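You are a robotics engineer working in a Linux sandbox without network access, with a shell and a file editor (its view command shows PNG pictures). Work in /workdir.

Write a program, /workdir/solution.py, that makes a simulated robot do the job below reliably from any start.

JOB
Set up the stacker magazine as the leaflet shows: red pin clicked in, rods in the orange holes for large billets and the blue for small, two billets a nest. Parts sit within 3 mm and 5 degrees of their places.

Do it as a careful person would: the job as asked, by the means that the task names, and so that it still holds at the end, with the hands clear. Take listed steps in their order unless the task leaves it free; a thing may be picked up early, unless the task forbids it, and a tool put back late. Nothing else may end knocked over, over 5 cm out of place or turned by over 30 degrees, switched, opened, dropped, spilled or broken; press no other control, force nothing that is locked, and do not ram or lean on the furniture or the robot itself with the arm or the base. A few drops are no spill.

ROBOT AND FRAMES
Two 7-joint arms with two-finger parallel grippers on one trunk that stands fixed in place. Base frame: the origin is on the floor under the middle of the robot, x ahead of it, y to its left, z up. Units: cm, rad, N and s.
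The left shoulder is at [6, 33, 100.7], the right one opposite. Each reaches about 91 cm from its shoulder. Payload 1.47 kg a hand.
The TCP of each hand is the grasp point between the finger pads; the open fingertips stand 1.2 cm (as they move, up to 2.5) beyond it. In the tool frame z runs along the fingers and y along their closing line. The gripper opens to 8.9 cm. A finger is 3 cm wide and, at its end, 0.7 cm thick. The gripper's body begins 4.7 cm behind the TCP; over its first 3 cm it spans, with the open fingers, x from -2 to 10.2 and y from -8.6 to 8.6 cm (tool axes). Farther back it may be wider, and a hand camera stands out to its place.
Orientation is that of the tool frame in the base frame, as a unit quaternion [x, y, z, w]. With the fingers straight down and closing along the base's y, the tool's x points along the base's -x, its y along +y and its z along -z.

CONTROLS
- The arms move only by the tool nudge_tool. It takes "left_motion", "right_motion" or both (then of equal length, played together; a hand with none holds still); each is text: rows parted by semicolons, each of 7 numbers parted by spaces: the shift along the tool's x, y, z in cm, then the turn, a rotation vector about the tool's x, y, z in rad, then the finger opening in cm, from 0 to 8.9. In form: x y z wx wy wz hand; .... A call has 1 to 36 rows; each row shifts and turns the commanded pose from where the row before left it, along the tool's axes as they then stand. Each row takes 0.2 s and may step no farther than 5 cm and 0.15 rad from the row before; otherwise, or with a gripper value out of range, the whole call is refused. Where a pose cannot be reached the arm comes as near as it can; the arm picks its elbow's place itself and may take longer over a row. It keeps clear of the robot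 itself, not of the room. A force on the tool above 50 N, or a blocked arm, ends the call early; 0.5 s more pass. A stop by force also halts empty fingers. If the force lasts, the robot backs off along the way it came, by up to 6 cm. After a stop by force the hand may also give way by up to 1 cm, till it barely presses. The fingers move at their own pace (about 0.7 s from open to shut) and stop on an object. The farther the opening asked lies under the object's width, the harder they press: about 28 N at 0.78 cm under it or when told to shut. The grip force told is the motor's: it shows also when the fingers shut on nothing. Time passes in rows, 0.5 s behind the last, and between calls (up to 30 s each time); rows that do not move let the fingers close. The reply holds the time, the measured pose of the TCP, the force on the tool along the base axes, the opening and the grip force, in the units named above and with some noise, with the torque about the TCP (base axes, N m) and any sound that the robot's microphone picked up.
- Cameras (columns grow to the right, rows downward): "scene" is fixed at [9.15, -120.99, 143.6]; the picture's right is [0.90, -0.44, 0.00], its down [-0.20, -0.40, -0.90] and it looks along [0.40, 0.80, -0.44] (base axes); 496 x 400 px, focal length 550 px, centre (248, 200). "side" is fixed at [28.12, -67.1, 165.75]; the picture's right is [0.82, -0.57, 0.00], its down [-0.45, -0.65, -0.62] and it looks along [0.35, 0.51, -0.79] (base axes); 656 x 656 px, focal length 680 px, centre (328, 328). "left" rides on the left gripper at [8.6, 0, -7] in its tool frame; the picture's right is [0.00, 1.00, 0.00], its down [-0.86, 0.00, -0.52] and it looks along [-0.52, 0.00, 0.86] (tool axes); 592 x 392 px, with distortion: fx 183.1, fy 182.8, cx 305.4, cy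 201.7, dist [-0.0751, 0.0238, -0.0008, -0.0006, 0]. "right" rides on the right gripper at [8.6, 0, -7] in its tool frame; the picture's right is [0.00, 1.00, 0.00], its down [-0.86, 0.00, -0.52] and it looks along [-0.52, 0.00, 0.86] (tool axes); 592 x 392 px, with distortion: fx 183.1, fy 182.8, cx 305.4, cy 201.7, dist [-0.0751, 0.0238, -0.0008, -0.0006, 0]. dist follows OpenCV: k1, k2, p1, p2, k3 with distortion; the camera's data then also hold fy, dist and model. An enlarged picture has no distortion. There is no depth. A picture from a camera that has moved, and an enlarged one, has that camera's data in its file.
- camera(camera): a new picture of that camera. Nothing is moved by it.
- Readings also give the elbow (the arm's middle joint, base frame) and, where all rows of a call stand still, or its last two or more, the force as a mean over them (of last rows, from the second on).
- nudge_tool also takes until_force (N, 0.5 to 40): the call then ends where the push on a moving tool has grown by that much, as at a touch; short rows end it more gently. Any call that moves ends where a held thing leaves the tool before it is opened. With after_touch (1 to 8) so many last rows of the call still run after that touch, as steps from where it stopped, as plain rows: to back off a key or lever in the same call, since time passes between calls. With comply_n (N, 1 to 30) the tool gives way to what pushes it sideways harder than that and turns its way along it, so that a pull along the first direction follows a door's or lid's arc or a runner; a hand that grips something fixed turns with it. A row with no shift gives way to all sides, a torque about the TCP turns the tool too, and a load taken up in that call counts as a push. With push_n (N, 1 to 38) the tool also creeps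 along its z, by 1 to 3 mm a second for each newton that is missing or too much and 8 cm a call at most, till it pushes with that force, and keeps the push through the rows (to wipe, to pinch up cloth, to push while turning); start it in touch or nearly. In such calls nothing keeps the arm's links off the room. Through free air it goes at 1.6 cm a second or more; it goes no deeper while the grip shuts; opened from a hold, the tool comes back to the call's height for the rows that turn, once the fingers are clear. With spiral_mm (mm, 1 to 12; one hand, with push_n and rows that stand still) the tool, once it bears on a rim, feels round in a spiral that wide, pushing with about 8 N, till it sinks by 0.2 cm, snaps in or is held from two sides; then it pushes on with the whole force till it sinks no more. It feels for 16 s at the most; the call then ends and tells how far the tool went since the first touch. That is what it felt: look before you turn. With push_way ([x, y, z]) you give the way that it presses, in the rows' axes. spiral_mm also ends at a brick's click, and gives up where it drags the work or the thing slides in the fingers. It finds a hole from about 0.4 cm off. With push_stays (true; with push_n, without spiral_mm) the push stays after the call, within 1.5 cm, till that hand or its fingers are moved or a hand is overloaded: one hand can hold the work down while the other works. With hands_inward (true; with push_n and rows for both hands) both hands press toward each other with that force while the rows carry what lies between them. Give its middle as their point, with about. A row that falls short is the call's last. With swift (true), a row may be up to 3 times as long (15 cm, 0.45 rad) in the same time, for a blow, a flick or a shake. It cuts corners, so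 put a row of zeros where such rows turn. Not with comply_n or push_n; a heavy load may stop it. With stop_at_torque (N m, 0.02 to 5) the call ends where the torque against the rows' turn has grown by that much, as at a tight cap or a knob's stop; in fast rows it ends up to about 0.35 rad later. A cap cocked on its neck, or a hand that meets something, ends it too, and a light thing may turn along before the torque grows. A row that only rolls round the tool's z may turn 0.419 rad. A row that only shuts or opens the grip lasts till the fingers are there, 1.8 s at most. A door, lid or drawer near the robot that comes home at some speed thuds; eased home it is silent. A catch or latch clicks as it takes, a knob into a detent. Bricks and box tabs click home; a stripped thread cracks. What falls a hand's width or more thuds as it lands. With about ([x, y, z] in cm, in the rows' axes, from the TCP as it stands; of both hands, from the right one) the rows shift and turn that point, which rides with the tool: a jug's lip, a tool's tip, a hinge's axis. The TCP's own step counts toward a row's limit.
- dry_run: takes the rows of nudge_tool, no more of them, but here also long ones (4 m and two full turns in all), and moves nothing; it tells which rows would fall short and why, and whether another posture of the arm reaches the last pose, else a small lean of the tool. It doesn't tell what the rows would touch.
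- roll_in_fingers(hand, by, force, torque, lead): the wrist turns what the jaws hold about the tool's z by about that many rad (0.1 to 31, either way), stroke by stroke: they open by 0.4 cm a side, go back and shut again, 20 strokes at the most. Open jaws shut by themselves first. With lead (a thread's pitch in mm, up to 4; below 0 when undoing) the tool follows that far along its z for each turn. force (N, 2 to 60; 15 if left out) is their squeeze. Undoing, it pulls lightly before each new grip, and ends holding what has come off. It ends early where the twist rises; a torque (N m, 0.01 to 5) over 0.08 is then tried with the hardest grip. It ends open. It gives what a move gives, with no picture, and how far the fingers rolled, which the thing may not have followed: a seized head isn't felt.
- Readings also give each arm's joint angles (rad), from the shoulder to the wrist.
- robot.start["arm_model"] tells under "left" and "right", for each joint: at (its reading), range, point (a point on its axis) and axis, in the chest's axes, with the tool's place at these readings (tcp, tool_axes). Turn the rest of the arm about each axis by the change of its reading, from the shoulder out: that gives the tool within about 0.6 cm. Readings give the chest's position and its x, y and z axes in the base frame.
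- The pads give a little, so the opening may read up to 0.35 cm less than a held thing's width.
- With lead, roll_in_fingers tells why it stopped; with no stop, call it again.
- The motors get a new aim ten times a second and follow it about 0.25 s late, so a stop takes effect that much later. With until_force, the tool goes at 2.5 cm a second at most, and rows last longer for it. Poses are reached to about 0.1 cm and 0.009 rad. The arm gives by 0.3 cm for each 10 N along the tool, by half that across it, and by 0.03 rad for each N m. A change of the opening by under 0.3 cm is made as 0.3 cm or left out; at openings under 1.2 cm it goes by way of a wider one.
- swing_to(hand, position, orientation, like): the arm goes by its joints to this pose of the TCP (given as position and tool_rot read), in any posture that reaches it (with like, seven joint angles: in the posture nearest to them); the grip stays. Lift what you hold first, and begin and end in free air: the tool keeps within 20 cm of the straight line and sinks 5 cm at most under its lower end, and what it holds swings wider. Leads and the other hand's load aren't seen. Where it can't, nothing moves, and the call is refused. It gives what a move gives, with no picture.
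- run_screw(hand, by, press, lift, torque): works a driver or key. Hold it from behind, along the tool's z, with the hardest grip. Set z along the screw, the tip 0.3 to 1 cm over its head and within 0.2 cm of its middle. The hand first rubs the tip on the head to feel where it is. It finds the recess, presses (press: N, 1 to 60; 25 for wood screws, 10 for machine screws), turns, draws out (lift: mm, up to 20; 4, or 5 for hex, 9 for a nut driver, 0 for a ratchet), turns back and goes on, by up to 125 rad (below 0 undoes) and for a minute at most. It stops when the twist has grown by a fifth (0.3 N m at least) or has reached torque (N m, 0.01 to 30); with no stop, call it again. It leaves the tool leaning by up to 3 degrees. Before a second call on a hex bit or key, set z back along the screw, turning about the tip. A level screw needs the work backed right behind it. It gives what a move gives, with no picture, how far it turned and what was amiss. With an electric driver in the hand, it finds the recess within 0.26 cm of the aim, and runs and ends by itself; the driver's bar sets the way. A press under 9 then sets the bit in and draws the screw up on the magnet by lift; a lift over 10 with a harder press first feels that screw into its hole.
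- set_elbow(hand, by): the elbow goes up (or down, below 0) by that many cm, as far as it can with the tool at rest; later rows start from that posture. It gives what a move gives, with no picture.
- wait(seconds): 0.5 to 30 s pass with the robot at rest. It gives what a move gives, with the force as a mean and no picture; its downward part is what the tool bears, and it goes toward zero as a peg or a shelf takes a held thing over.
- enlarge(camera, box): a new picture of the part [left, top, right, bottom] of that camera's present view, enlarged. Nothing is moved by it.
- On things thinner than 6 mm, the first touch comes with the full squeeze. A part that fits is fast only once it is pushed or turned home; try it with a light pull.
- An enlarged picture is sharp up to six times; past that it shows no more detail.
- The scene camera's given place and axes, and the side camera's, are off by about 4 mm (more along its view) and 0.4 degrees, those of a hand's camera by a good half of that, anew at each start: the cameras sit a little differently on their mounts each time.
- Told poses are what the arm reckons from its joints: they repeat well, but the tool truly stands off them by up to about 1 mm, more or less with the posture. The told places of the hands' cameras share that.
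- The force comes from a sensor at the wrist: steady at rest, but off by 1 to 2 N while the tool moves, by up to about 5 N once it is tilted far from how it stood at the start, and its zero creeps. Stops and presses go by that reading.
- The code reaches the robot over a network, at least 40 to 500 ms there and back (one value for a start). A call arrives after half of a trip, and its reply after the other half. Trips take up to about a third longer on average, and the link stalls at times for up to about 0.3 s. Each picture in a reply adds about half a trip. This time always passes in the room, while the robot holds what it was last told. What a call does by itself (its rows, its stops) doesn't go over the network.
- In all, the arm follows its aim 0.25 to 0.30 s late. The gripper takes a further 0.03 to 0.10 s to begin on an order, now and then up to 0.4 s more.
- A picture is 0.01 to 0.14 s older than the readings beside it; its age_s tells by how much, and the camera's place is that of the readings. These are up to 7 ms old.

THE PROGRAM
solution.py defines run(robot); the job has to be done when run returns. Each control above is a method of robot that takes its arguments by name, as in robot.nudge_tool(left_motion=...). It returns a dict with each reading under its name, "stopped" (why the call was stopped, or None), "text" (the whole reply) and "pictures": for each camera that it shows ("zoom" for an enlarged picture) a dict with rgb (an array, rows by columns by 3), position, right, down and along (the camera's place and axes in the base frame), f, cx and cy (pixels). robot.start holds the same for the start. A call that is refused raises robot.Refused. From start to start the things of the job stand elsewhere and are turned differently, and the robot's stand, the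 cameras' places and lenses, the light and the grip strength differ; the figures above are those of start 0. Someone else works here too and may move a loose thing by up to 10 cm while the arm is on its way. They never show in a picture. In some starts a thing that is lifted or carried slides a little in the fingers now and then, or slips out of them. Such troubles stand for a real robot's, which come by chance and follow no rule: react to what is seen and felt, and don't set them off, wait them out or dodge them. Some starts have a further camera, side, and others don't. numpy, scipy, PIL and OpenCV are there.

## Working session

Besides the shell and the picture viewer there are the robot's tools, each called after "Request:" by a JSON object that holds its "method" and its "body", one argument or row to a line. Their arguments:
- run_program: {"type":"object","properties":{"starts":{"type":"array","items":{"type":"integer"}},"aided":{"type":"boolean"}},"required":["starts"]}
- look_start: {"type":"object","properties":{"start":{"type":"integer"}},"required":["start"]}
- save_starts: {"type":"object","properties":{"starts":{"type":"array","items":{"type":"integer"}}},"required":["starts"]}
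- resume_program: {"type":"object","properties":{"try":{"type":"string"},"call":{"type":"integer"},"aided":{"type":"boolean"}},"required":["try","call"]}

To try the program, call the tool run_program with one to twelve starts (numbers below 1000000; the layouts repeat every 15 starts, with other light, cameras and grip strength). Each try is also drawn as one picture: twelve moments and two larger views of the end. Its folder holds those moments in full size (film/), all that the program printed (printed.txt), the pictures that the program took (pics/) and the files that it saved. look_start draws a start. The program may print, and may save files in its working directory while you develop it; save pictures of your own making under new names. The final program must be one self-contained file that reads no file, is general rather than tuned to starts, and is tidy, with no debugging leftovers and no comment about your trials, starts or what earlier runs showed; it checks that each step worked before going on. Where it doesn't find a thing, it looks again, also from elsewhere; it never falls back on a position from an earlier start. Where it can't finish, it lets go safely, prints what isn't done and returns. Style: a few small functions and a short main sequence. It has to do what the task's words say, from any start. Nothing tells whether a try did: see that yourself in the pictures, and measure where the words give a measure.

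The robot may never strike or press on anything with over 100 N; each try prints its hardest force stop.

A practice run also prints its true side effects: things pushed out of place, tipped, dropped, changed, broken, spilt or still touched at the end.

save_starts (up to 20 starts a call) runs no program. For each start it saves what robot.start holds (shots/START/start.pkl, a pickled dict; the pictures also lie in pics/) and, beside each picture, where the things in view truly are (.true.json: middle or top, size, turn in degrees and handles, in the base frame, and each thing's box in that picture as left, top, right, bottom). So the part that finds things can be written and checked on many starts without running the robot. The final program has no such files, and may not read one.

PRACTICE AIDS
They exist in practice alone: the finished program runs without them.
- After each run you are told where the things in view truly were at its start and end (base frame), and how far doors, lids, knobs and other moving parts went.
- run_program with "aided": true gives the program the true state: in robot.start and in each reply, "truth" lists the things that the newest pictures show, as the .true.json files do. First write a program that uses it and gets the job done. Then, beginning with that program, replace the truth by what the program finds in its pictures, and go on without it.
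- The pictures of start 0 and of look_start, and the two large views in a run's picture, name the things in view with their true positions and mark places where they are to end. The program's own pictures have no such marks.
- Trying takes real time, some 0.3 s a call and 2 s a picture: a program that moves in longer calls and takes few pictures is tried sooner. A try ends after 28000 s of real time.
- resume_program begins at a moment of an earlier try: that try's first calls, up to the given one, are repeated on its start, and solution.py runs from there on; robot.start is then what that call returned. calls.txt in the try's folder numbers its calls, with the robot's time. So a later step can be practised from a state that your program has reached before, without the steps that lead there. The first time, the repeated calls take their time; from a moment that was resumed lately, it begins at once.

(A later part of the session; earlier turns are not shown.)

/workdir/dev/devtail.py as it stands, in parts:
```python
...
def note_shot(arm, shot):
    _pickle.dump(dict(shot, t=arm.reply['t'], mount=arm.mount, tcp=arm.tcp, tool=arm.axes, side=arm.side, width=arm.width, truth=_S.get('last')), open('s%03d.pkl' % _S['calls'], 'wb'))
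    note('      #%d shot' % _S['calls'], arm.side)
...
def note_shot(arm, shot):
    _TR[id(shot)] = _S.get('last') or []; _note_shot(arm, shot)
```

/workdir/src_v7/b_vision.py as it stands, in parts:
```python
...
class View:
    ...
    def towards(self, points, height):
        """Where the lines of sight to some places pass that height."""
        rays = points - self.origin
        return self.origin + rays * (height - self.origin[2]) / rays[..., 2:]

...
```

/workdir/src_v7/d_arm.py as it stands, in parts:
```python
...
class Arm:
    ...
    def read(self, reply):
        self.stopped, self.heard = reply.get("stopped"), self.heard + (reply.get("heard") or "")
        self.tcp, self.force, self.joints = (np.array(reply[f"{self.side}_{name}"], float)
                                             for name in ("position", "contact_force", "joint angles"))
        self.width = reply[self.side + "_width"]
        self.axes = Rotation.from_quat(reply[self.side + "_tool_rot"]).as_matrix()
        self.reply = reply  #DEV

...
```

```bash
cd /workdir && sed -n 520,1105p solution.py
```

```text
    def __init__(self, robot, side):
        self.robot, self.side, self.sign = robot, side, 1 if side == "left" else -1
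        self.model = {name: np.array(values) for name, values in robot.start["arm_model"][side].items()}
        self.chest = np.array(robot.start["chest position"]), np.transpose(robot.start["chest axes"])
        self.shoulder = self.links(self.model["at"])[0][1]
        self.mount, self.opening, self.heard = np.zeros(6), WIDEST, ""
        self.keep_from(self.shoulder[1] + 15)
        self.read(robot.start)

    def keep_from(self, wall):
        """Sets the y of the wall on the left, and a resting place that is clear of it and of the other arm."""
        self.wall = wall if self.side == "left" else math.inf
        self.home = np.array([34, min(self.shoulder[1], self.wall - 23), self.shoulder[2] + 7])

    def read(self, reply):
        self.stopped, self.heard = reply.get("stopped"), self.heard + (reply.get("heard") or "")
        self.tcp, self.force, self.joints = (np.array(reply[f"{self.side}_{name}"], float)
                                             for name in ("position", "contact_force", "joint angles"))
        self.width = reply[self.side + "_width"]
        self.axes = Rotation.from_quat(reply[self.side + "_tool_rot"]).as_matrix()

    @property
    def gripping(self):
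        return self.width > self.opening + 0.3

    def azimuth(self, place):
        return math.atan2(place[1] - self.shoulder[1], place[0] - self.shoulder[0])

    def spare_reach(self, tcp, axes):
        """How much farther the arm could stretch in that pose; 0 where the wrist is too near the wall's door handle."""
        wrist = tcp - WRIST * axes[:, 2]
        along, across, aside = (wrist - self.shoulder) @ axes[:, ::-1]
        clear = wrist[1] < self.wall - np.interp(wrist[0], (64, 68), (20, 14))
        return (64.9 - math.hypot(along, math.hypot(across, aside) - 7.63)) * clear

    def links(self, joints):
        """At some joint angles: a point on each joint followed by the TCP, and the tool's axes."""
        (shift, turn), points = self.chest, []
        rotations = Rotation.from_rotvec(self.model["axis"] * (joints - self.model["at"])[:, None]).as_matrix()
        for point, rotation in zip(self.model["point"], rotations):
            points.append(turn @ point + shift)
            turn = turn @ rotation
            shift = points[-1] - turn @ point
        return points + [turn @ self.model["tcp"] + shift], turn @ self.model["tool_axes"].T

    def posture(self, tcp, axes, guess):
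        """Joint angles for a pose: the arm twisted about as guessed, and its bulging forearm clear of the wall."""
        def misfit(joints):
            points, seen = self.links(joints)
            elbow = points[3][1] - self.wall + np.interp(points[3][0], (8, 20), (16, 21))
            twist = (joints - guess)[[2, 4]] * (0.15, 0.1)
            return [*(points[7] - tcp), *(30 * (seen - axes).ravel()), *twist, 0.08 * max(elbow, 0)]

        limits = self.model["range"].T * 0.97
        return least_squares(misfit, np.clip(guess, *limits), bounds=limits).x

    def play(self, steps, **options):
        """Plays steps of the tool; tells whether they ran to their end."""
        rows = "; ".join(" ".join(f"{v:.5f}" for v in (*step, self.opening)) for step in steps)
        self.read(self.robot.nudge_tool(**{self.side + "_motion": rows}, **options))
        return not self.stopped

    def stay(self, rows=1, **options):
        return self.play([np.zeros(6)] * rows, **options)

    def grip(self, opening):
        self.opening = float(np.clip(opening, 0, WIDEST))
        self.stay()

    def spread(self, opening=WIDEST):
        if abs(self.opening - opening) > 0.2:
            self.grip(opening)

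    def move(self, tcp, axes=None, stride=3.5, **options):
        """Goes a short way straight to a pose; tells whether it got there."""
        turn = np.zeros(3) if axes is None else Rotation.from_matrix(self.axes.T @ axes).as_rotvec()
        count = math.ceil(max(np.linalg.norm(tcp - self.tcp) / stride, np.linalg.norm(turn) / 0.12, 1))
        step = self.axes.T @ (tcp - self.tcp) / count
        steps = [(*Rotation.from_rotvec(-turn * n / count).apply(step), *turn / count) for n in range(count)]
        return self.play(steps + [np.zeros(6)], **options) and np.linalg.norm(tcp - self.tcp) < 0.8

    def rise(self, height):
        return self.tcp[2] > height - 0.5 or self.move(at_height(self.tcp, height))

    def swing(self, tcp, axes, joints, halvings=3):
        """Goes by the joints to a posture, in stages where the hand would sag or stray from the straight line."""
        middle, chord = (self.joints + joints) / 2, (self.tcp + tcp) / 2
        points, between = self.links(middle)
        if halvings and (apart(points[7], chord) > 3 or points[7][2] < min(self.tcp[2], tcp[2]) - 0.8):
            self.swing(chord, between, self.posture(chord, between, middle), halvings - 1)
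            return self.swing(tcp, axes, joints, halvings - 1)
        try:
            self.read(self.robot.swing_to(hand=self.side, position=tcp.tolist(), like=joints.tolist(),
                                          orientation=Rotation.from_matrix(axes).as_quat().tolist()))
        except self.robot.Refused:
            self.move(tcp, axes)
        if self.stopped or math.dist(tcp, self.tcp) > 3:
            raise Trouble(f"the {self.side} hand was stopped on its way")

    def travel(self, tcp, yaw, tilt):
        """Goes to a pose that is high enough for nothing to be in the way; it rises first."""
        axes = frame(yaw, tilt)
        if np.linalg.norm(tcp - self.tcp) + 20 * np.linalg.norm(axes - self.axes) > 3:
            self.rise(min(tcp[2], self.home[2] - 13))
            azimuth = self.azimuth(tcp - WRIST * axes[:, 2])
            guess = [-self.sign * azimuth, 0.3, 0, 1.8, 0, 1.3 - 1.6 * tilt, self.sign * wrapped(yaw - azimuth)]
            self.swing(tcp, axes, self.posture(tcp, axes, guess))

    def park(self):
        self.travel(self.home, 0.0, 0.0)

    def shot(self, box=NARROW):
        shot = self.robot.enlarge(camera=self.side, box=box)["pictures"]["zoom"]
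        return shot

    def look(self):
        return View(self.shot(), self.mount)


def busy_first(arms):
    """The arms, beginning with the one that is away from its resting place."""
    return sorted(arms, key=lambda arm: -apart(arm.tcp, arm.home))


def make_way(arms, arm):
    """Parks the other arm."""
    for other in arms:
        if other is not arm:
            other.park()


# ---------------------------------------------------------------- choosing how to take and put a part

STANDING_TILTS, LYING_TILTS = (20, 25, 30, 40, 50), (-25, -15, 5, 20, 30, 45, 55)  # of the hand, in degrees


@dataclass(eq=False)
class Hold:
    """How a part sits in the hand: the point on its axis that lies depth below its top, and that axis (tool frame)."""
    point: np.ndarray
    axis: np.ndarray
    depth: float
    width: float
    opening: float
    yaw: float
    tilt: float
    cost: float
    exact: bool

    @property
    def top(self):
        return self.point + self.depth * self.axis

    @property
    def loose(self):
        return self.width + 0.9


@dataclass
class Pose:
    """The hand's yaw and tilt at a part, and how far the hand is above where the hold would have it."""
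    cost: float
    yaw: float = 0.0
    tilt: float = 0.0
    rise: float = 0.0

    @property
    def axes(self):
        return frame(self.yaw, self.tilt)

    def tcp(self, hold, part):
        return part.top - hold.depth * part.axis - self.axes @ hold.point + self.rise * UP


@dataclass
class Move:
    """One part's way: the arm and hold that take it, and the place that it is put in."""
    cost: float
    arm: Arm
    hold: Hold
    part: Part
    taking: Pose
    place: Part = None
    putting: Pose = None

    @property
    def grip_tcp(self):
        return self.taking.tcp(self.hold, self.part)


def carry_height(bench, kind=None):
    """The height of the TCP at which a hand, and what it holds, passes over everything."""
    return bench.height + 17 + (3.8 if kind is ROD else 0)


def hold_of(part, yaw, tilt, depth, width, cost, offset=0.0):
    """The hold with the pads' middle at a depth below the part's top, or as near to that as the floor allows."""
    axes, point = frame(yaw, tilt), part.top - depth * part.axis
    tcp = point + offset - 1.1 * axes[:, 2]
    fingers = hand_points(width)[0] @ axes.T
    if part.lying:
        under = unit(part.axis[2] * part.axis - UP)
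        tcp -= under * max(0, np.max((tcp + fingers - point) @ under) - part.kind.radius - 0.3)
    tcp[2] += max(0, part.middle[2] - part.half_height + 0.25 - tcp[2] - fingers[:, 2].min())
    axis, opening = axes.T @ part.axis, min(1.5 * width + 0.9, width + 2.2)
    skew = math.asin(abs(axis[1])) if abs(axis[1]) < 0.83 else None
    if skew is not None:
        # The closing pads turn a part that lies askew between them straight.
        axis, opening = unit(axis * (1, 0, 1)), max(opening, width / math.cos(skew) + 0.8 + 3 * math.tan(skew))
    return Hold(axes.T @ (point - tcp), axis, depth, width, opening, yaw, tilt, cost, part.true and (skew or 0) < 0.5)


def holds(bench, part):
    """The ways to hold a part: across it, or end to end if it lies and is short."""
    kind = part.kind
    if not part.lying:
        tilts = STANDING_TILTS if part.axis[2] > 0 else (65,)
        return [hold_of(part, 0, tilt * DEG, *kind.grips[0], 0) for tilt in tilts]
    skews = (0, -12, 12, -24, 24, -38, 38, -52, 52)[:9 if kind is ROD else 3]
    found = []
    for (rank, (depth, width)), turn, skew, tilt in product(enumerate(kind.grips), (0, 180), skews, LYING_TILTS):
        if abs(skew) < 30 or depth > 2:
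            # The very tip of a part easily escapes under slanted fingertips.
            cost = 0.4 * rank + 0.1 * abs(skew) + 0.6 * max(abs(tilt) - 20, 0) * (depth > kind.length)
            found.append(hold_of(part, part.bearing + (turn + skew) * DEG, tilt * DEG, depth, width, cost))
    if kind is ROD:
        found += [replace(hold, opening=hold.width + 0.8, cost=hold.cost + 2) for hold in found
                  if abs(math.sin(hold.yaw - part.bearing)) < 0.01]
    for yaw in np.append(part.bearing + np.array([90, -90]) * DEG, bench.plate[3] + np.arange(4) * 90 * DEG):
        skew = abs(heading(yaw) @ part.axis)
        if skew < 0.5 and kind.length < 6 and part.true:
            for tilt, shift in product((0, 15, 20), np.arange(-1.2, 1.3, 0.2)):
                hold = hold_of(part, yaw, tilt * DEG, kind.length / 2, round(kind.length + 0.5 * skew, 1),
                               3 + 2 * skew + 10 * abs(shift), shift * heading(yaw))
                foot = hold.top - kind.length * hold.axis
                if abs(foot[0]) < 1.8 and foot[2] < fingertip(hold.width):
                    found.append(hold)
    if kind in (LARGE, SMALL):
        found += [hold_of(part, part.bearing + turn * DEG, tilt * DEG, kind.length / 2, kind.length, 8, lift * UP)
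                  for turn, tilt, lift in product((90, -90), (0, 15, 30), np.multiply((0.5, 0.8, 0.95), kind.radius))]
    return found


def orientations(bench, hold, place):
    """The yaws and tilts at which a part in that hold stands or lies as it should."""
    pitch = math.atan2(hold.axis[0], -hold.axis[2])
    for tilt in {round(wrapped(tilt), 5) for tilt in (hold.tilt, *(pitch + np.arange(4) * 90 * DEG))}:
        axis = frame(0.0, tilt) @ hold.axis
        if -31 * DEG < tilt < 81 * DEG and abs(axis[2] - place.axis[2]) < (0.1 if place.lying else 1e-6):
            if abs(hold.axis[1]) < 0.5 or abs(tilt - hold.tilt) < 1e-3:
                yaws = ([place.bearing - math.atan2(axis[1], axis[0])] if place.lying
                        else bench.plate[3] + np.arange(48) * 7.5 * DEG)
                yield from ((yaw, tilt) for yaw in yaws)


def best_pose(arm, bench, hold, part, choices, opening, slack=0.0):
    """Of some yaws and tilts, the hand's best pose for having a part at its place, or up to slack above it."""
    azimuth, poses = arm.azimuth(part.top), []
    for yaw, tilt in choices:
        pose = Pose(0, yaw, tilt)
        turn, axes, tcp = wrapped(yaw - azimuth), pose.axes, pose.tcp(hold, part)
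        above = at_height(tcp, carry_height(bench, part.kind))
        spare = min(arm.spare_reach(tcp, axes), arm.spare_reach(above, axes) + 0.5)
        if spare > 1 and abs(turn) < (0.9 if tilt > LEVEL else 2.8):
            poses.append(Pose(0.4 * turn ** 2 + 1.5 * abs(tilt - USUAL) + 3 / min(spare, 6), azimuth + turn, tilt))
    if not poses:
        return Pose(math.inf)
    blocks = [block for block in bench.blocks() if apart(block, part.top) < 32 + block[5]]
    fingers, body = hand_points(opening)
    points = np.concatenate([fingers, hand_points(hold.width)[0], body])
    margin = np.where(np.arange(len(points)) < 2 * len(fingers), 0, 0.4)
    best = Pose(math.inf)
    for rise in np.arange(0, slack + 0.1, 0.25)[::-1]:
        for pose in sorted(poses, key=lambda pose: pose.cost):
            if pose.cost + 3 * rise + 1 / 1.2 >= best.cost:
                break
            hand = pose.tcp(hold, part) + rise * UP + points @ pose.axes.T
            room = min(np.min(bench.clearance(hand, blocks) - margin) + bench.leeway, 1.2)
            cost = pose.cost + 3 * rise + 1 / max(room, 0.01)
            if room <= 0.1 or np.min(hand[:, 2] - margin) < bench.height + 0.15:
                poses.remove(pose)
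            elif cost < best.cost:
                best = Pose(cost, pose.yaw, pose.tilt, rise)
    return best


def takings(arms, bench, parts):
    """All ways to take one of the parts. Ways that have failed cost more; a hand leaves to the other its near rods."""
    parts = parts + [part.flipped() for part in parts if part.lying and part.kind is not PIN]
    for part in parts:
        for arm, hold in product(arms, holds(bench, part)):
            choices = [(hold.yaw, hold.tilt)] if part.lying else orientations(bench, hold, part)
            pose = best_pose(arm, bench.without(part), hold, part, choices, hold.opening)
            if pose.cost < math.inf:
                move = Move(pose.cost + hold.cost, arm, hold, part, pose)
                move.cost += 4 * bench.failures(move.grip_tcp, 0.5)
                move.cost -= 0.1 * apart(part.top, arm.shoulder * (1, -1, 1)) * (part.kind is ROD and not part.lying)
                yield move


def slack_at(bench, place):
    """How far above its place a part may be let go: a billet as soon as the rods guide it."""
    if place.kind in (LARGE, SMALL) and bench.on_plate(place):
        return bench.plate[2] - HOLE_DEPTH + ROD.length - 1.2 - (place.top[2] - place.kind.length)
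    return 0.75 if place.lying else 0.0


def best_move(bench, moves, place):
    """The best of some ways to take a part, completed by a way to put it in that place; or None."""
    best, known = None, {}
    for move in sorted(moves, key=lambda move: move.cost):
        hold = move.hold
        if best and move.cost + 1.3 > best.cost:
            break
        if hold.exact or bench.floor(place.middle) == bench.height:
            key = (move.arm, hold.tilt, hold.depth, *hold.point.round(2), *hold.axis.round(2))
            if key not in known:
                known[key] = best_pose(move.arm, bench.without(move.part), hold, place,
                                       orientations(bench, hold, place), hold.loose, slack_at(bench, place))
            if move.cost + known[key].cost < (best.cost if best else math.inf):
                best = replace(move, cost=move.cost + known[key].cost, place=place, putting=known[key])
    return best


def resting_places(bench, kind):
    """Free places where a part can be put down to be taken anew: standing first, and far from the bench's edge."""
    spots = [on(bench.plate, (-14.5, y), -PLATE_SIZE[2]) for y in sorted(range(-24, 25, 4), key=abs)]
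    standing = [on(bench.rack, hole, -RACK_DEPTH) for hole in RACK_HOLES] if kind is ROD else spots
    if kind is PIN:
        standing, spots = [], [on(bench.plate, (-3.5, -5.75))] + spots
    places = [Part(kind, foot + kind.length * UP, UP) for foot in standing]
    places += [Part(kind, spot + kind.radius * UP + axis * kind.length / 2, axis)
               for spot in spots for axis in heading(np.radians([0, 45, -45, 90, -90, 135, -135]))]
    for place in places:
        spine = place.top - np.outer(np.linspace(0, 1, 5) * kind.length, place.axis)
        blocks = [block for block in bench.blocks() if block[2] > bench.floor(place.middle)]
        if bench.clearance(spine - place.lying * kind.radius * UP, blocks).min() > kind.radius + 1.5:
            yield place


def detour(arms, bench, moves, goal, stages=2):
    """The best of some ways to take a part, on to a resting place from which the goal can be reached; or None."""
    found = []
    for place in resting_places(bench, goal.kind) if moves and stages else ():
        first = (stages > 1 or not place.lying) and best_move(bench, moves, place)
        onward = first and plan(arms, bench.without(first.part), [place], goal, (stages - 1) * place.lying)
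        if onward:
            found.append((first.cost + onward.cost + 4 * (bench.floor(place.middle) == bench.height), first))
        if len(found) == 4:
            break
    return min(found, key=lambda item: item[0], default=(0, None))[1]


def plan(arms, bench, parts, goal, stages=2):
    """The best move of one of the parts, to the goal or else towards it; or None."""
    moves = list(takings(arms, bench, parts))
    return best_move(bench, moves, goal) or detour(arms, bench, moves, goal, stages)


def rods_in_the_way(arms, bench, part, goal):
    """The fewest placed rods that have to go for a fallen part to be taken out from among them."""
    rods = [rod for rod in bench.placed if rod.kind is ROD]
    bare = bench.without(*rods)

    def met(move):
        hand = np.concatenate([*hand_points(move.hold.opening), hand_points(move.hold.width)[0]])
        return [rod for rod in rods if distance_to(rod.block, move.grip_tcp + hand @ move.taking.axes.T).min() < 0.55]

    moves = [replace(move, cost=move.cost + 5 * len(met(move))) for move in takings(arms, bare, [part])]
    move = detour(arms, bare, moves, goal)
    return met(move) if move else []


# ---------------------------------------------------------------- looking over the bench

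# Where the left hand looks down from, round by round, as (x, y from the bench's middle); the right hand mirrors it.
LOOKOUTS = [[(62, 14), (66, 40)], [(54, 24), (54, 42)], [(69, 20), (70, 34)]]


def overview(arms, middle, spots):
    """Wide pictures of both hands from above some spots, as (arm, picture)."""
    shots = []
    for arm in busy_first(arms):
        make_way(arms, arm)
        for x, y in spots:
            arm.travel(np.array([x, middle + y * arm.sign, arm.home[2] - 1]), 0.0, USUAL)
            arm.spread()
            shots.append((arm, arm.shot(WIDE)))
    return shots


def find_plate(views):
    """The plate's pose, roughly, from the pattern of its rings; or None."""
    found = []
    for depth in np.arange(34, 50, 1.3):
        places = grid(np.array([70, 0, views[0].origin[2] - depth]), (22, 45), 0.25)
        rings = np.array([ring_map(view, places, 0.25) for view in views])
        maps = {1: rings.max(0), -1: -rings.min(0)}
        found.append(best_pose_of([(point, maps[warmth]) for point, warmth in RINGS], places, 0.25))
    score, plate = max(found, key=lambda item: item[0])
    return plate if score > 0.5 else None


def find_rack(views, bench):
    """The rack's pose from the pattern of its rods' tops; or None."""
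    height = RACK_SIZE[2] - RACK_DEPTH + ROD.length
    places = grid(on(bench.plate, (0, 0), height - PLATE_SIZE[2]), (20, 55), 0.1)
    tops = np.max([circle_map(view, places, 0.1, ROD.radius) for view in views], 0)
    tops *= np.linalg.norm(places - bench.plate[:3], axis=-1) > 24
    score, rack = best_pose_of([(hole, tops) for hole in RACK_HOLES], places, 0.1)
    return rack - (0, 0, height - RACK_SIZE[2], 0) if score > 0.55 else None


def study_plate(arms, plate, shots):
    """Each hand views the plate from three sides, which tells how its camera sits; gives the plate's pose."""
    poses = []
    for arm in busy_first(arms):
        make_way(arms, arm)
        target = on(plate, (0, 6 * arm.sign))
        azimuth, own = arm.azimuth(target), [shot for owner, shot in shots if owner is arm]
        spot = arm.shoulder + min(apart(target, arm.shoulder) - 3, 69) * heading(azimuth)
        spot[2] = plate[2] + 15
        for turn, tilt in ((-75, 25), (0, 45), (75, 25)):
            arm.travel(spot, azimuth + turn * DEG, tilt * DEG)
            own.append(arm.shot())
        arm.mount, pose = calibrate(own, *calibrate(own, arm.mount, plate))
        poses.append(pose)
    return np.mean(poses, 0)


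def standing_in(views, bench, kind, floor, rise=0.0):
    """Parts that stand on a floor, or so far above it, as (score, part). Holes look like rods' tops but are black."""
    step = 0.1 if kind is ROD else 0.15
    places = grid(at_height(bench.plate, floor + rise + kind.length), (30, 75), step)
    maps = [circle_map(view, places, step, kind.radius - 0.03) *
            (view.colours(places)[..., 0] > np.median(view.image[..., 0]) - 0.6) for view in views]
    score = np.sort([widened(each, 2) for each in maps], 0)[-2:].mean(0) if kind is ROD else np.max(maps, 0)
    score *= (bench.floor(places) == floor) & (bench.clearance(places, []) > 0)
    for value, cell in peaks(score, places, 0.6, 1 + kind.radius):
        side = 0 if kind is ROD else best_ends(views, kind, places[cell] - [np.outer((kind.length, 0), UP)])[0]
        yield value + side / 4, Part(kind, places[cell], UP)


def resting_part(views, bench, kind, ends):
    """The cylinder near two ends, lying level if that fits as well as any slope; (score, part)."""
    score, ends = fit_ends(views, kind, ends, (1, 1, 1))
    level = ends * (1, 1, 0) + (bench.floor(ends.mean(0)) + kind.radius) * UP
    level_score, level = fit_ends(views, kind, level, (1, 1, 0))
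    is_level = level_score > score - 0.05 or np.abs(ends - level)[:, 2].max() < 0.5
    score, ends = (level_score, level) if is_level else (score - 0.05, ends)
    axis = unit(ends[1] - ends[0])
    spine = ends.mean(0) + np.outer(np.linspace(-0.5, 0.5, 9), kind.length * axis)
    gap = np.min(spine[:, 2] - bench.floor(spine)) - kind.radius * math.hypot(*axis[:2])
    on_bench = bench.clearance(spine[4], []) > 0.3 and abs(spine[4, 1] - bench.plate[1]) < BENCH_END - 1.5
    return score * (on_bench and -1 < gap < (1.5 if kind is ROD else 8)), Part(kind, spine[-1], axis)


def fallen_in(views, bench, kind):
    """Rods or billets that lie or lean anywhere, as (score, part): each bar of one view is sought in depth."""
    heights, found = bench.height + kind.radius + np.arange(0, 11, 0.45), []
    for view in views:
        for ends in bars_in(view, kind, heights[4]):
            near = [other for other in views if not np.isnan(other.colours(ends[None])).any()]
            if len(near) > 1 and bench.clearance(ends.mean(0), []) > 0:
                trials = np.array([view.towards(ends, np.c_[pair,]) for pair in product(heights, heights)
                                   if abs(pair[0] - pair[1]) < 0.9 * kind.length])
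                slides = np.multiply.outer(np.arange(-1, 1.1, 0.25), unit(np.diff(trials, axis=1)))
                score, ends = best_ends(near, kind, (trials + slides).reshape(-1, 2, 3))
                if score > 0.5:
                    found.append(resting_part(near, bench, kind, ends))
    return found


def cocked_in(views, bench):
    """Rods that are wedged askew in the mouth of a hole, as (score, part)."""
    tops = [-ROD.length * frame(yaw * DEG, tilt * DEG)[:, 2] for yaw, tilt in product(range(0, 360, 10), (16, 24, 31))]
    holes = [(bench.plate, hole) for hole, _ in RINGS] + [(bench.rack, hole) for hole in RACK_HOLES]
    for mouth in (on(fixture, hole, -0.4) for fixture, hole in holes):
        score, ends = best_ends(views, ROD, np.array([(mouth, mouth + top) for top in tops]))
        if score > 0.55:
            yield resting_part(views, bench, ROD, ends)


def parts_in(views, bench, kind, anywhere):
    """Parts of a kind where they are kept, or else anywhere that they may have fallen, as (score, part)."""
    if kind is PIN:
        return [pin for view in views for pin in pins_in(view, bench)]
    plate, rack = bench.plate[2], bench.rack[2]
    levels = ([(rack, -RACK_DEPTH), (bench.height, 0), (rack, 0), (plate, 0), (plate, -HOLE_DEPTH)] if kind is ROD else
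              [(bench.height, 0), (rack, 0), (plate, 0), (plate, kind.length), (plate, ROD.length - HOLE_DEPTH)])
    found = [item for level in levels[:None if anywhere else 1] for item in standing_in(views, bench, kind, *level)]
    if anywhere:
        found += [*fallen_in(views, bench, kind), *(cocked_in(views, bench) if kind is ROD else ())]
    return found


def take_stock(views, bench, thorough):
    """Notes the loose parts that the views show; tells whether that is all of them."""
    bench.loose = []
    for anywhere, kind in product((False, True)[:1 + thorough], KINDS):
        found = parts_in(views, bench, kind, anywhere) if bench.missing(kind) else []
        for score, part in sorted(found, key=lambda item: 0.1 * bench.failures(item[1].middle, 4) - item[0]):
            if bench.missing(kind) and score > 0.68 and bench.has_room_for(part):
                bench.loose.append(part)
    return not any(map(bench.missing, KINDS))


def survey(arms, bench):
    """Looks for the loose parts, from further spots as long as some are missing; gives the views."""
    views = []
    for spots in LOOKOUTS:
        views += [View(shot, arm.mount) for arm, shot in overview(arms, bench.plate[1], spots)]
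        if bench.rack is None:
            bench.leaflet, bench.rack = leaflet_foot(views, bench), find_rack(views, bench)
        if bench.rack is not None and take_stock(views, bench, spots is LOOKOUTS[-1]):
            break
    if bench.rack is None:
        raise Trouble("the rack of rods was not found")
    return views


def label_kind(views, bench, nest):
    """The billets that a nest is for: its label is orange for large and blue for small."""
    places = grid(on(bench.plate, nest + LABEL), (0.5, 2), 0.05)
    warmth = np.nansum([np.exp(view.colours(places)) @ (1, 0, -1) for view in views], 0)
    return LARGE if np.sum(warmth ** 3) > 0 else SMALL


def find_bench(arms):
    """Looks for the magazine's plate, to which all else is related, and measures its pose."""
    shots = []
    for x in (62, 54, 69):
        shots += overview(arms, 0.0, [(x, 19)])
        plate = find_plate([View(shot, arm.mount) for arm, shot in shots])
        if plate is not None:
            for arm in arms:
                arm.keep_from(plate[1] + WALL)
            return Bench(study_plate(arms, plate, shots))
    raise Trouble("the magazine's plate was not found")


# ---------------------------------------------------------------- handling the parts

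# Where a rod that has missed its hole is tried next.
PECKS = np.vstack([np.zeros(3), 0.42 * heading(np.arange(6) * 60 * DEG), 0.8 * heading(np.arange(10) * 36 * DEG)])


def seen_near(view, bench, part, reach=1.5):
    """The part as a close view shows it near where it should be, or None."""
    if part.kind is PIN:
        overlap, pin = (fit_pin(view, bench, [part]) if part.axis[2] > 0.7 else
                        loose_pin(view, bench, part.top - 1.3 * part.axis))
        return pin if overlap > 0.6 else None
    top = find_circle(view, part.top, part.kind.radius, reach)
    return None if top is None else replace(part, top=top)


def hover(arms, bench, move):
    """Brings the open hand above the part of a move."""
    make_way(arms, move.arm)
    move.arm.travel(at_height(move.grip_tcp, carry_height(bench)), move.taking.yaw, move.taking.tilt)
    move.arm.spread(max(move.arm.opening, min(move.hold.opening + 2, WIDEST)))


def straighten(arm, bench, rod):
    """Pinches a rod that leans in the rack upright, as which it then stays; gives the rod as it now stands."""
    top = min((on(bench.rack, hole, ROD.length - RACK_DEPTH) for hole in RACK_HOLES + [SPARE_HOLE]),
              key=lambda top: apart(top, rod.top))
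    if not 0.65 < math.dist(top, rod.top) < 1.6:
        return rod
    across = math.atan2(*(rod.top - top)[1::-1]) + 90 * DEG - arm.azimuth(top)
    yaw = arm.azimuth(top) + np.clip(wrapped(2 * across) / 2, -0.7, 0.7)
    tcp = top - frame(yaw, USUAL) @ (0, 0, fingertip(1.2) - 0.5)
    arm.travel(at_height(tcp, carry_height(bench)), yaw, USUAL)
    arm.opening = 4.2
    if arm.move(tcp, frame(yaw, USUAL), until_force=4):
        arm.grip(1.4)
        arm.grip(4.2)
    arm.rise(carry_height(bench))
    return seen_near(arm.look(), bench, replace(rod, top=top)) or rod


def examine(arm, bench, part):
    """Notes exactly where the part under the hand is. A fallen rod or billet is known from many views already."""
    if part.lying and part.kind is not PIN:
```

```bash
cd /workdir && grep -n -B1 -A6 "def shot" src/d_arm.py && grep -n "trials" src/*.py && cat dev/build.py
```

```text
162-
163:    def shot(self, box=NARROW):
164-        shot = self.robot.enlarge(camera=self.side, box=box)["pictures"]["zoom"]
165-        note_shot(self, shot)  #DEV
166-        return shot
167-
168-    def look(self):
169-        return View(self.shot(), self.mount)
src/b_vision.py:143:def best_ends(views, kind, trials):
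src/b_vision.py:145:    scores = np.sort(np.nan_to_num([outline_scores(view, kind, trials) for view in views]), 0)[-4:].mean(0)
src/b_vision.py:146:    return scores.max(), trials[scores.argmax()]
src/f_find.py:95:                trials = np.array([view.towards(ends, np.c_[pair,]) for pair in product(heights, heights)
src/f_find.py:97:                slides = np.multiply.outer(np.arange(-1, 1.1, 0.25), unit(np.diff(trials, axis=1)))
src/f_find.py:98:                score, ends = best_ends(near, kind, (trials + slides).reshape(-1, 2, 3))
import glob, sys
src=''.join(open(f).read() for f in sorted(glob.glob('/workdir/src/*.py')))
if 'final' in sys.argv: src=''.join(l for l in src.splitlines(True) if not l.rstrip().endswith('#DEV'))
else: src+=open('/workdir/dev/devtail.py').read()
for a in sys.argv[1:]:
    if a.startswith('mode_'): src+=open(f'/workdir/dev/{a}.py').read()
compile(src,'solution.py','exec'); open('/workdir/solution.py','w').write(src); print(len(src.splitlines()),'lines')
```

```bash
cd /workdir && python - <<'E'
import re
def sub(f,*pairs):
    s=open(f).read()
    for a,b in pairs:
        assert s.count(a)>=1,(f,a)
        s=s.replace(a,b)
    open(f,'w').write(s)
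sub('src/d_arm.py',('''        shot = self.robot.enlarge(camera=self.side, box=box)["pictures"]["zoom"]
        note_shot(self, shot)  #DEV
        return shot
''','''        return note_shot(self, s := self.robot.enlarge(camera=self.side, box=box)["pictures"]["zoom"]) or s  #DEV
        return self.robot.enlarge(camera=self.side, box=box)["pictures"]["zoom"]
'''))
sub('src/b_vision.py',('trials','pairs'))
sub('src/f_find.py',('''                trials = np.array([view.towards(ends, np.c_[pair,]) for pair in product(heights, heights)
                                   if abs''','''                pairs = np.array([view.towards(ends, np.c_[pair,]) for pair in product(heights, heights)
                                  if abs'''),('trials','pairs'))
E
grep -n -A8 "def note_shot" dev/devtail.py; python dev/build.py final && python -m pyflakes solution.py 2>&1 | head; awk 'length>120' solution.py | wc -l; python -c "import solution"; sed -n 1105,1383p solution.py | tail -60
```

```text
18:def note_shot(arm, shot):
19-    _pickle.dump(dict(shot, t=arm.reply['t'], mount=arm.mount, tcp=arm.tcp, tool=arm.axes, side=arm.side, width=arm.width, truth=_S.get('last')), open('s%03d.pkl' % _S['calls'], 'wb'))
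20-    note('      #%d shot' % _S['calls'], arm.side)
21-def note_plan(m, goal):
22-    note('MOVE', m.arm.side, m.part.kind.name, m.part.top, 'y%.0f t%.0f' % (m.taking.yaw / DEG, m.taking.tilt / DEG), 'w', m.hold.width, '->', m.place.top, 'y%.0f t%.0f rise %.1f' % (m.putting.yaw / DEG, m.putting.tilt / DEG, m.putting.rise), 'cost', m.cost, '' if m.place is goal else 'STAGE', 'real %.0f' % (_time.time() - _S['t0']))
23-class Recorder:
24-    def __init__(self, robot):
25-        self._r = robot; self.start = dict(robot.start); self.Refused = robot.Refused
26-        if 'arm_model' not in self.start: self.start['arm_model'] = _MODEL
--
50:def note_shot(arm, shot):
51-    _TR[id(shot)] = _S.get('last') or []; _note_shot(arm, shot)
1383 lines
python3.13: No module named pyflakes
0
    move.arm.stay()
    return move, plate_drift(move.arm.look(), bench.plate, billet.top)


def centre(arms, bench, move, drift):
    """Shifts a top billet, which the rods leave some play, to the middle of its nest."""
    arm, billet = move.arm, move.part
    hover(arms, bench, move)
    for allowed in (0.12, 0.12, 0.15, 0.2, 0.27):
        arm.stay()
        seen = seen_near(arm.look(), bench, billet, 0.8)
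        if seen is None:
            break
        offset = seen.top - billet.top - drift
        if np.linalg.norm(offset) < allowed:
            return
        arm.opening = move.hold.loose
        if arm.move(move.grip_tcp + drift + offset, move.taking.axes, until_force=6):
            arm.grip(move.hold.width - 0.4)
            arm.move(arm.tcp - offset, until_force=10)
            arm.grip(move.hold.loose)
        arm.rise(carry_height(bench))
    raise Trouble(f"a {billet.kind.name} does not sit in the middle of its nest")


def places_to_fill(bench, kinds):
    """The places of all parts, in the leaflet's order."""
    plate, nests = bench.plate, list(zip(NESTS, kinds))
    yield Part(PIN, on(plate, RED_HOLE, PIN.length - PIN_SHAFT), UP)
    for nest, kind in nests:
        for hole in ORANGE if kind is LARGE else BLUE:
            yield Part(ROD, on(plate, nest + hole, ROD.length - HOLE_DEPTH), UP)
    for layer in (1, 2):
        for nest, kind in nests:
            yield Part(kind, on(plate, nest, layer * kind.length), UP)


@contextmanager
def reported(robot):
    """Prints what isn't done if the steps inside fail, and goes on behind them."""
    try:
        yield
    except (Trouble, robot.Refused) as trouble:
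        print("Not done:", trouble)


def run(robot):
    arms = [Arm(robot, "left"), Arm(robot, "right")]
    with reported(robot):
        bench = find_bench(arms)
        views = survey(arms, bench)
        goals = list(places_to_fill(bench, [label_kind(views, bench, nest) for nest in NESTS]))
        sights = [sight_nest(arms, bench, goals, billet) for billet in goals[-len(NESTS):]]
        fill(arms, bench, goals)
        for move, drift in sights:
            with reported(robot):
                centre(arms, bench, move, drift)
    for arm in busy_first(arms):
        with reported(robot):
            arm.park()
```

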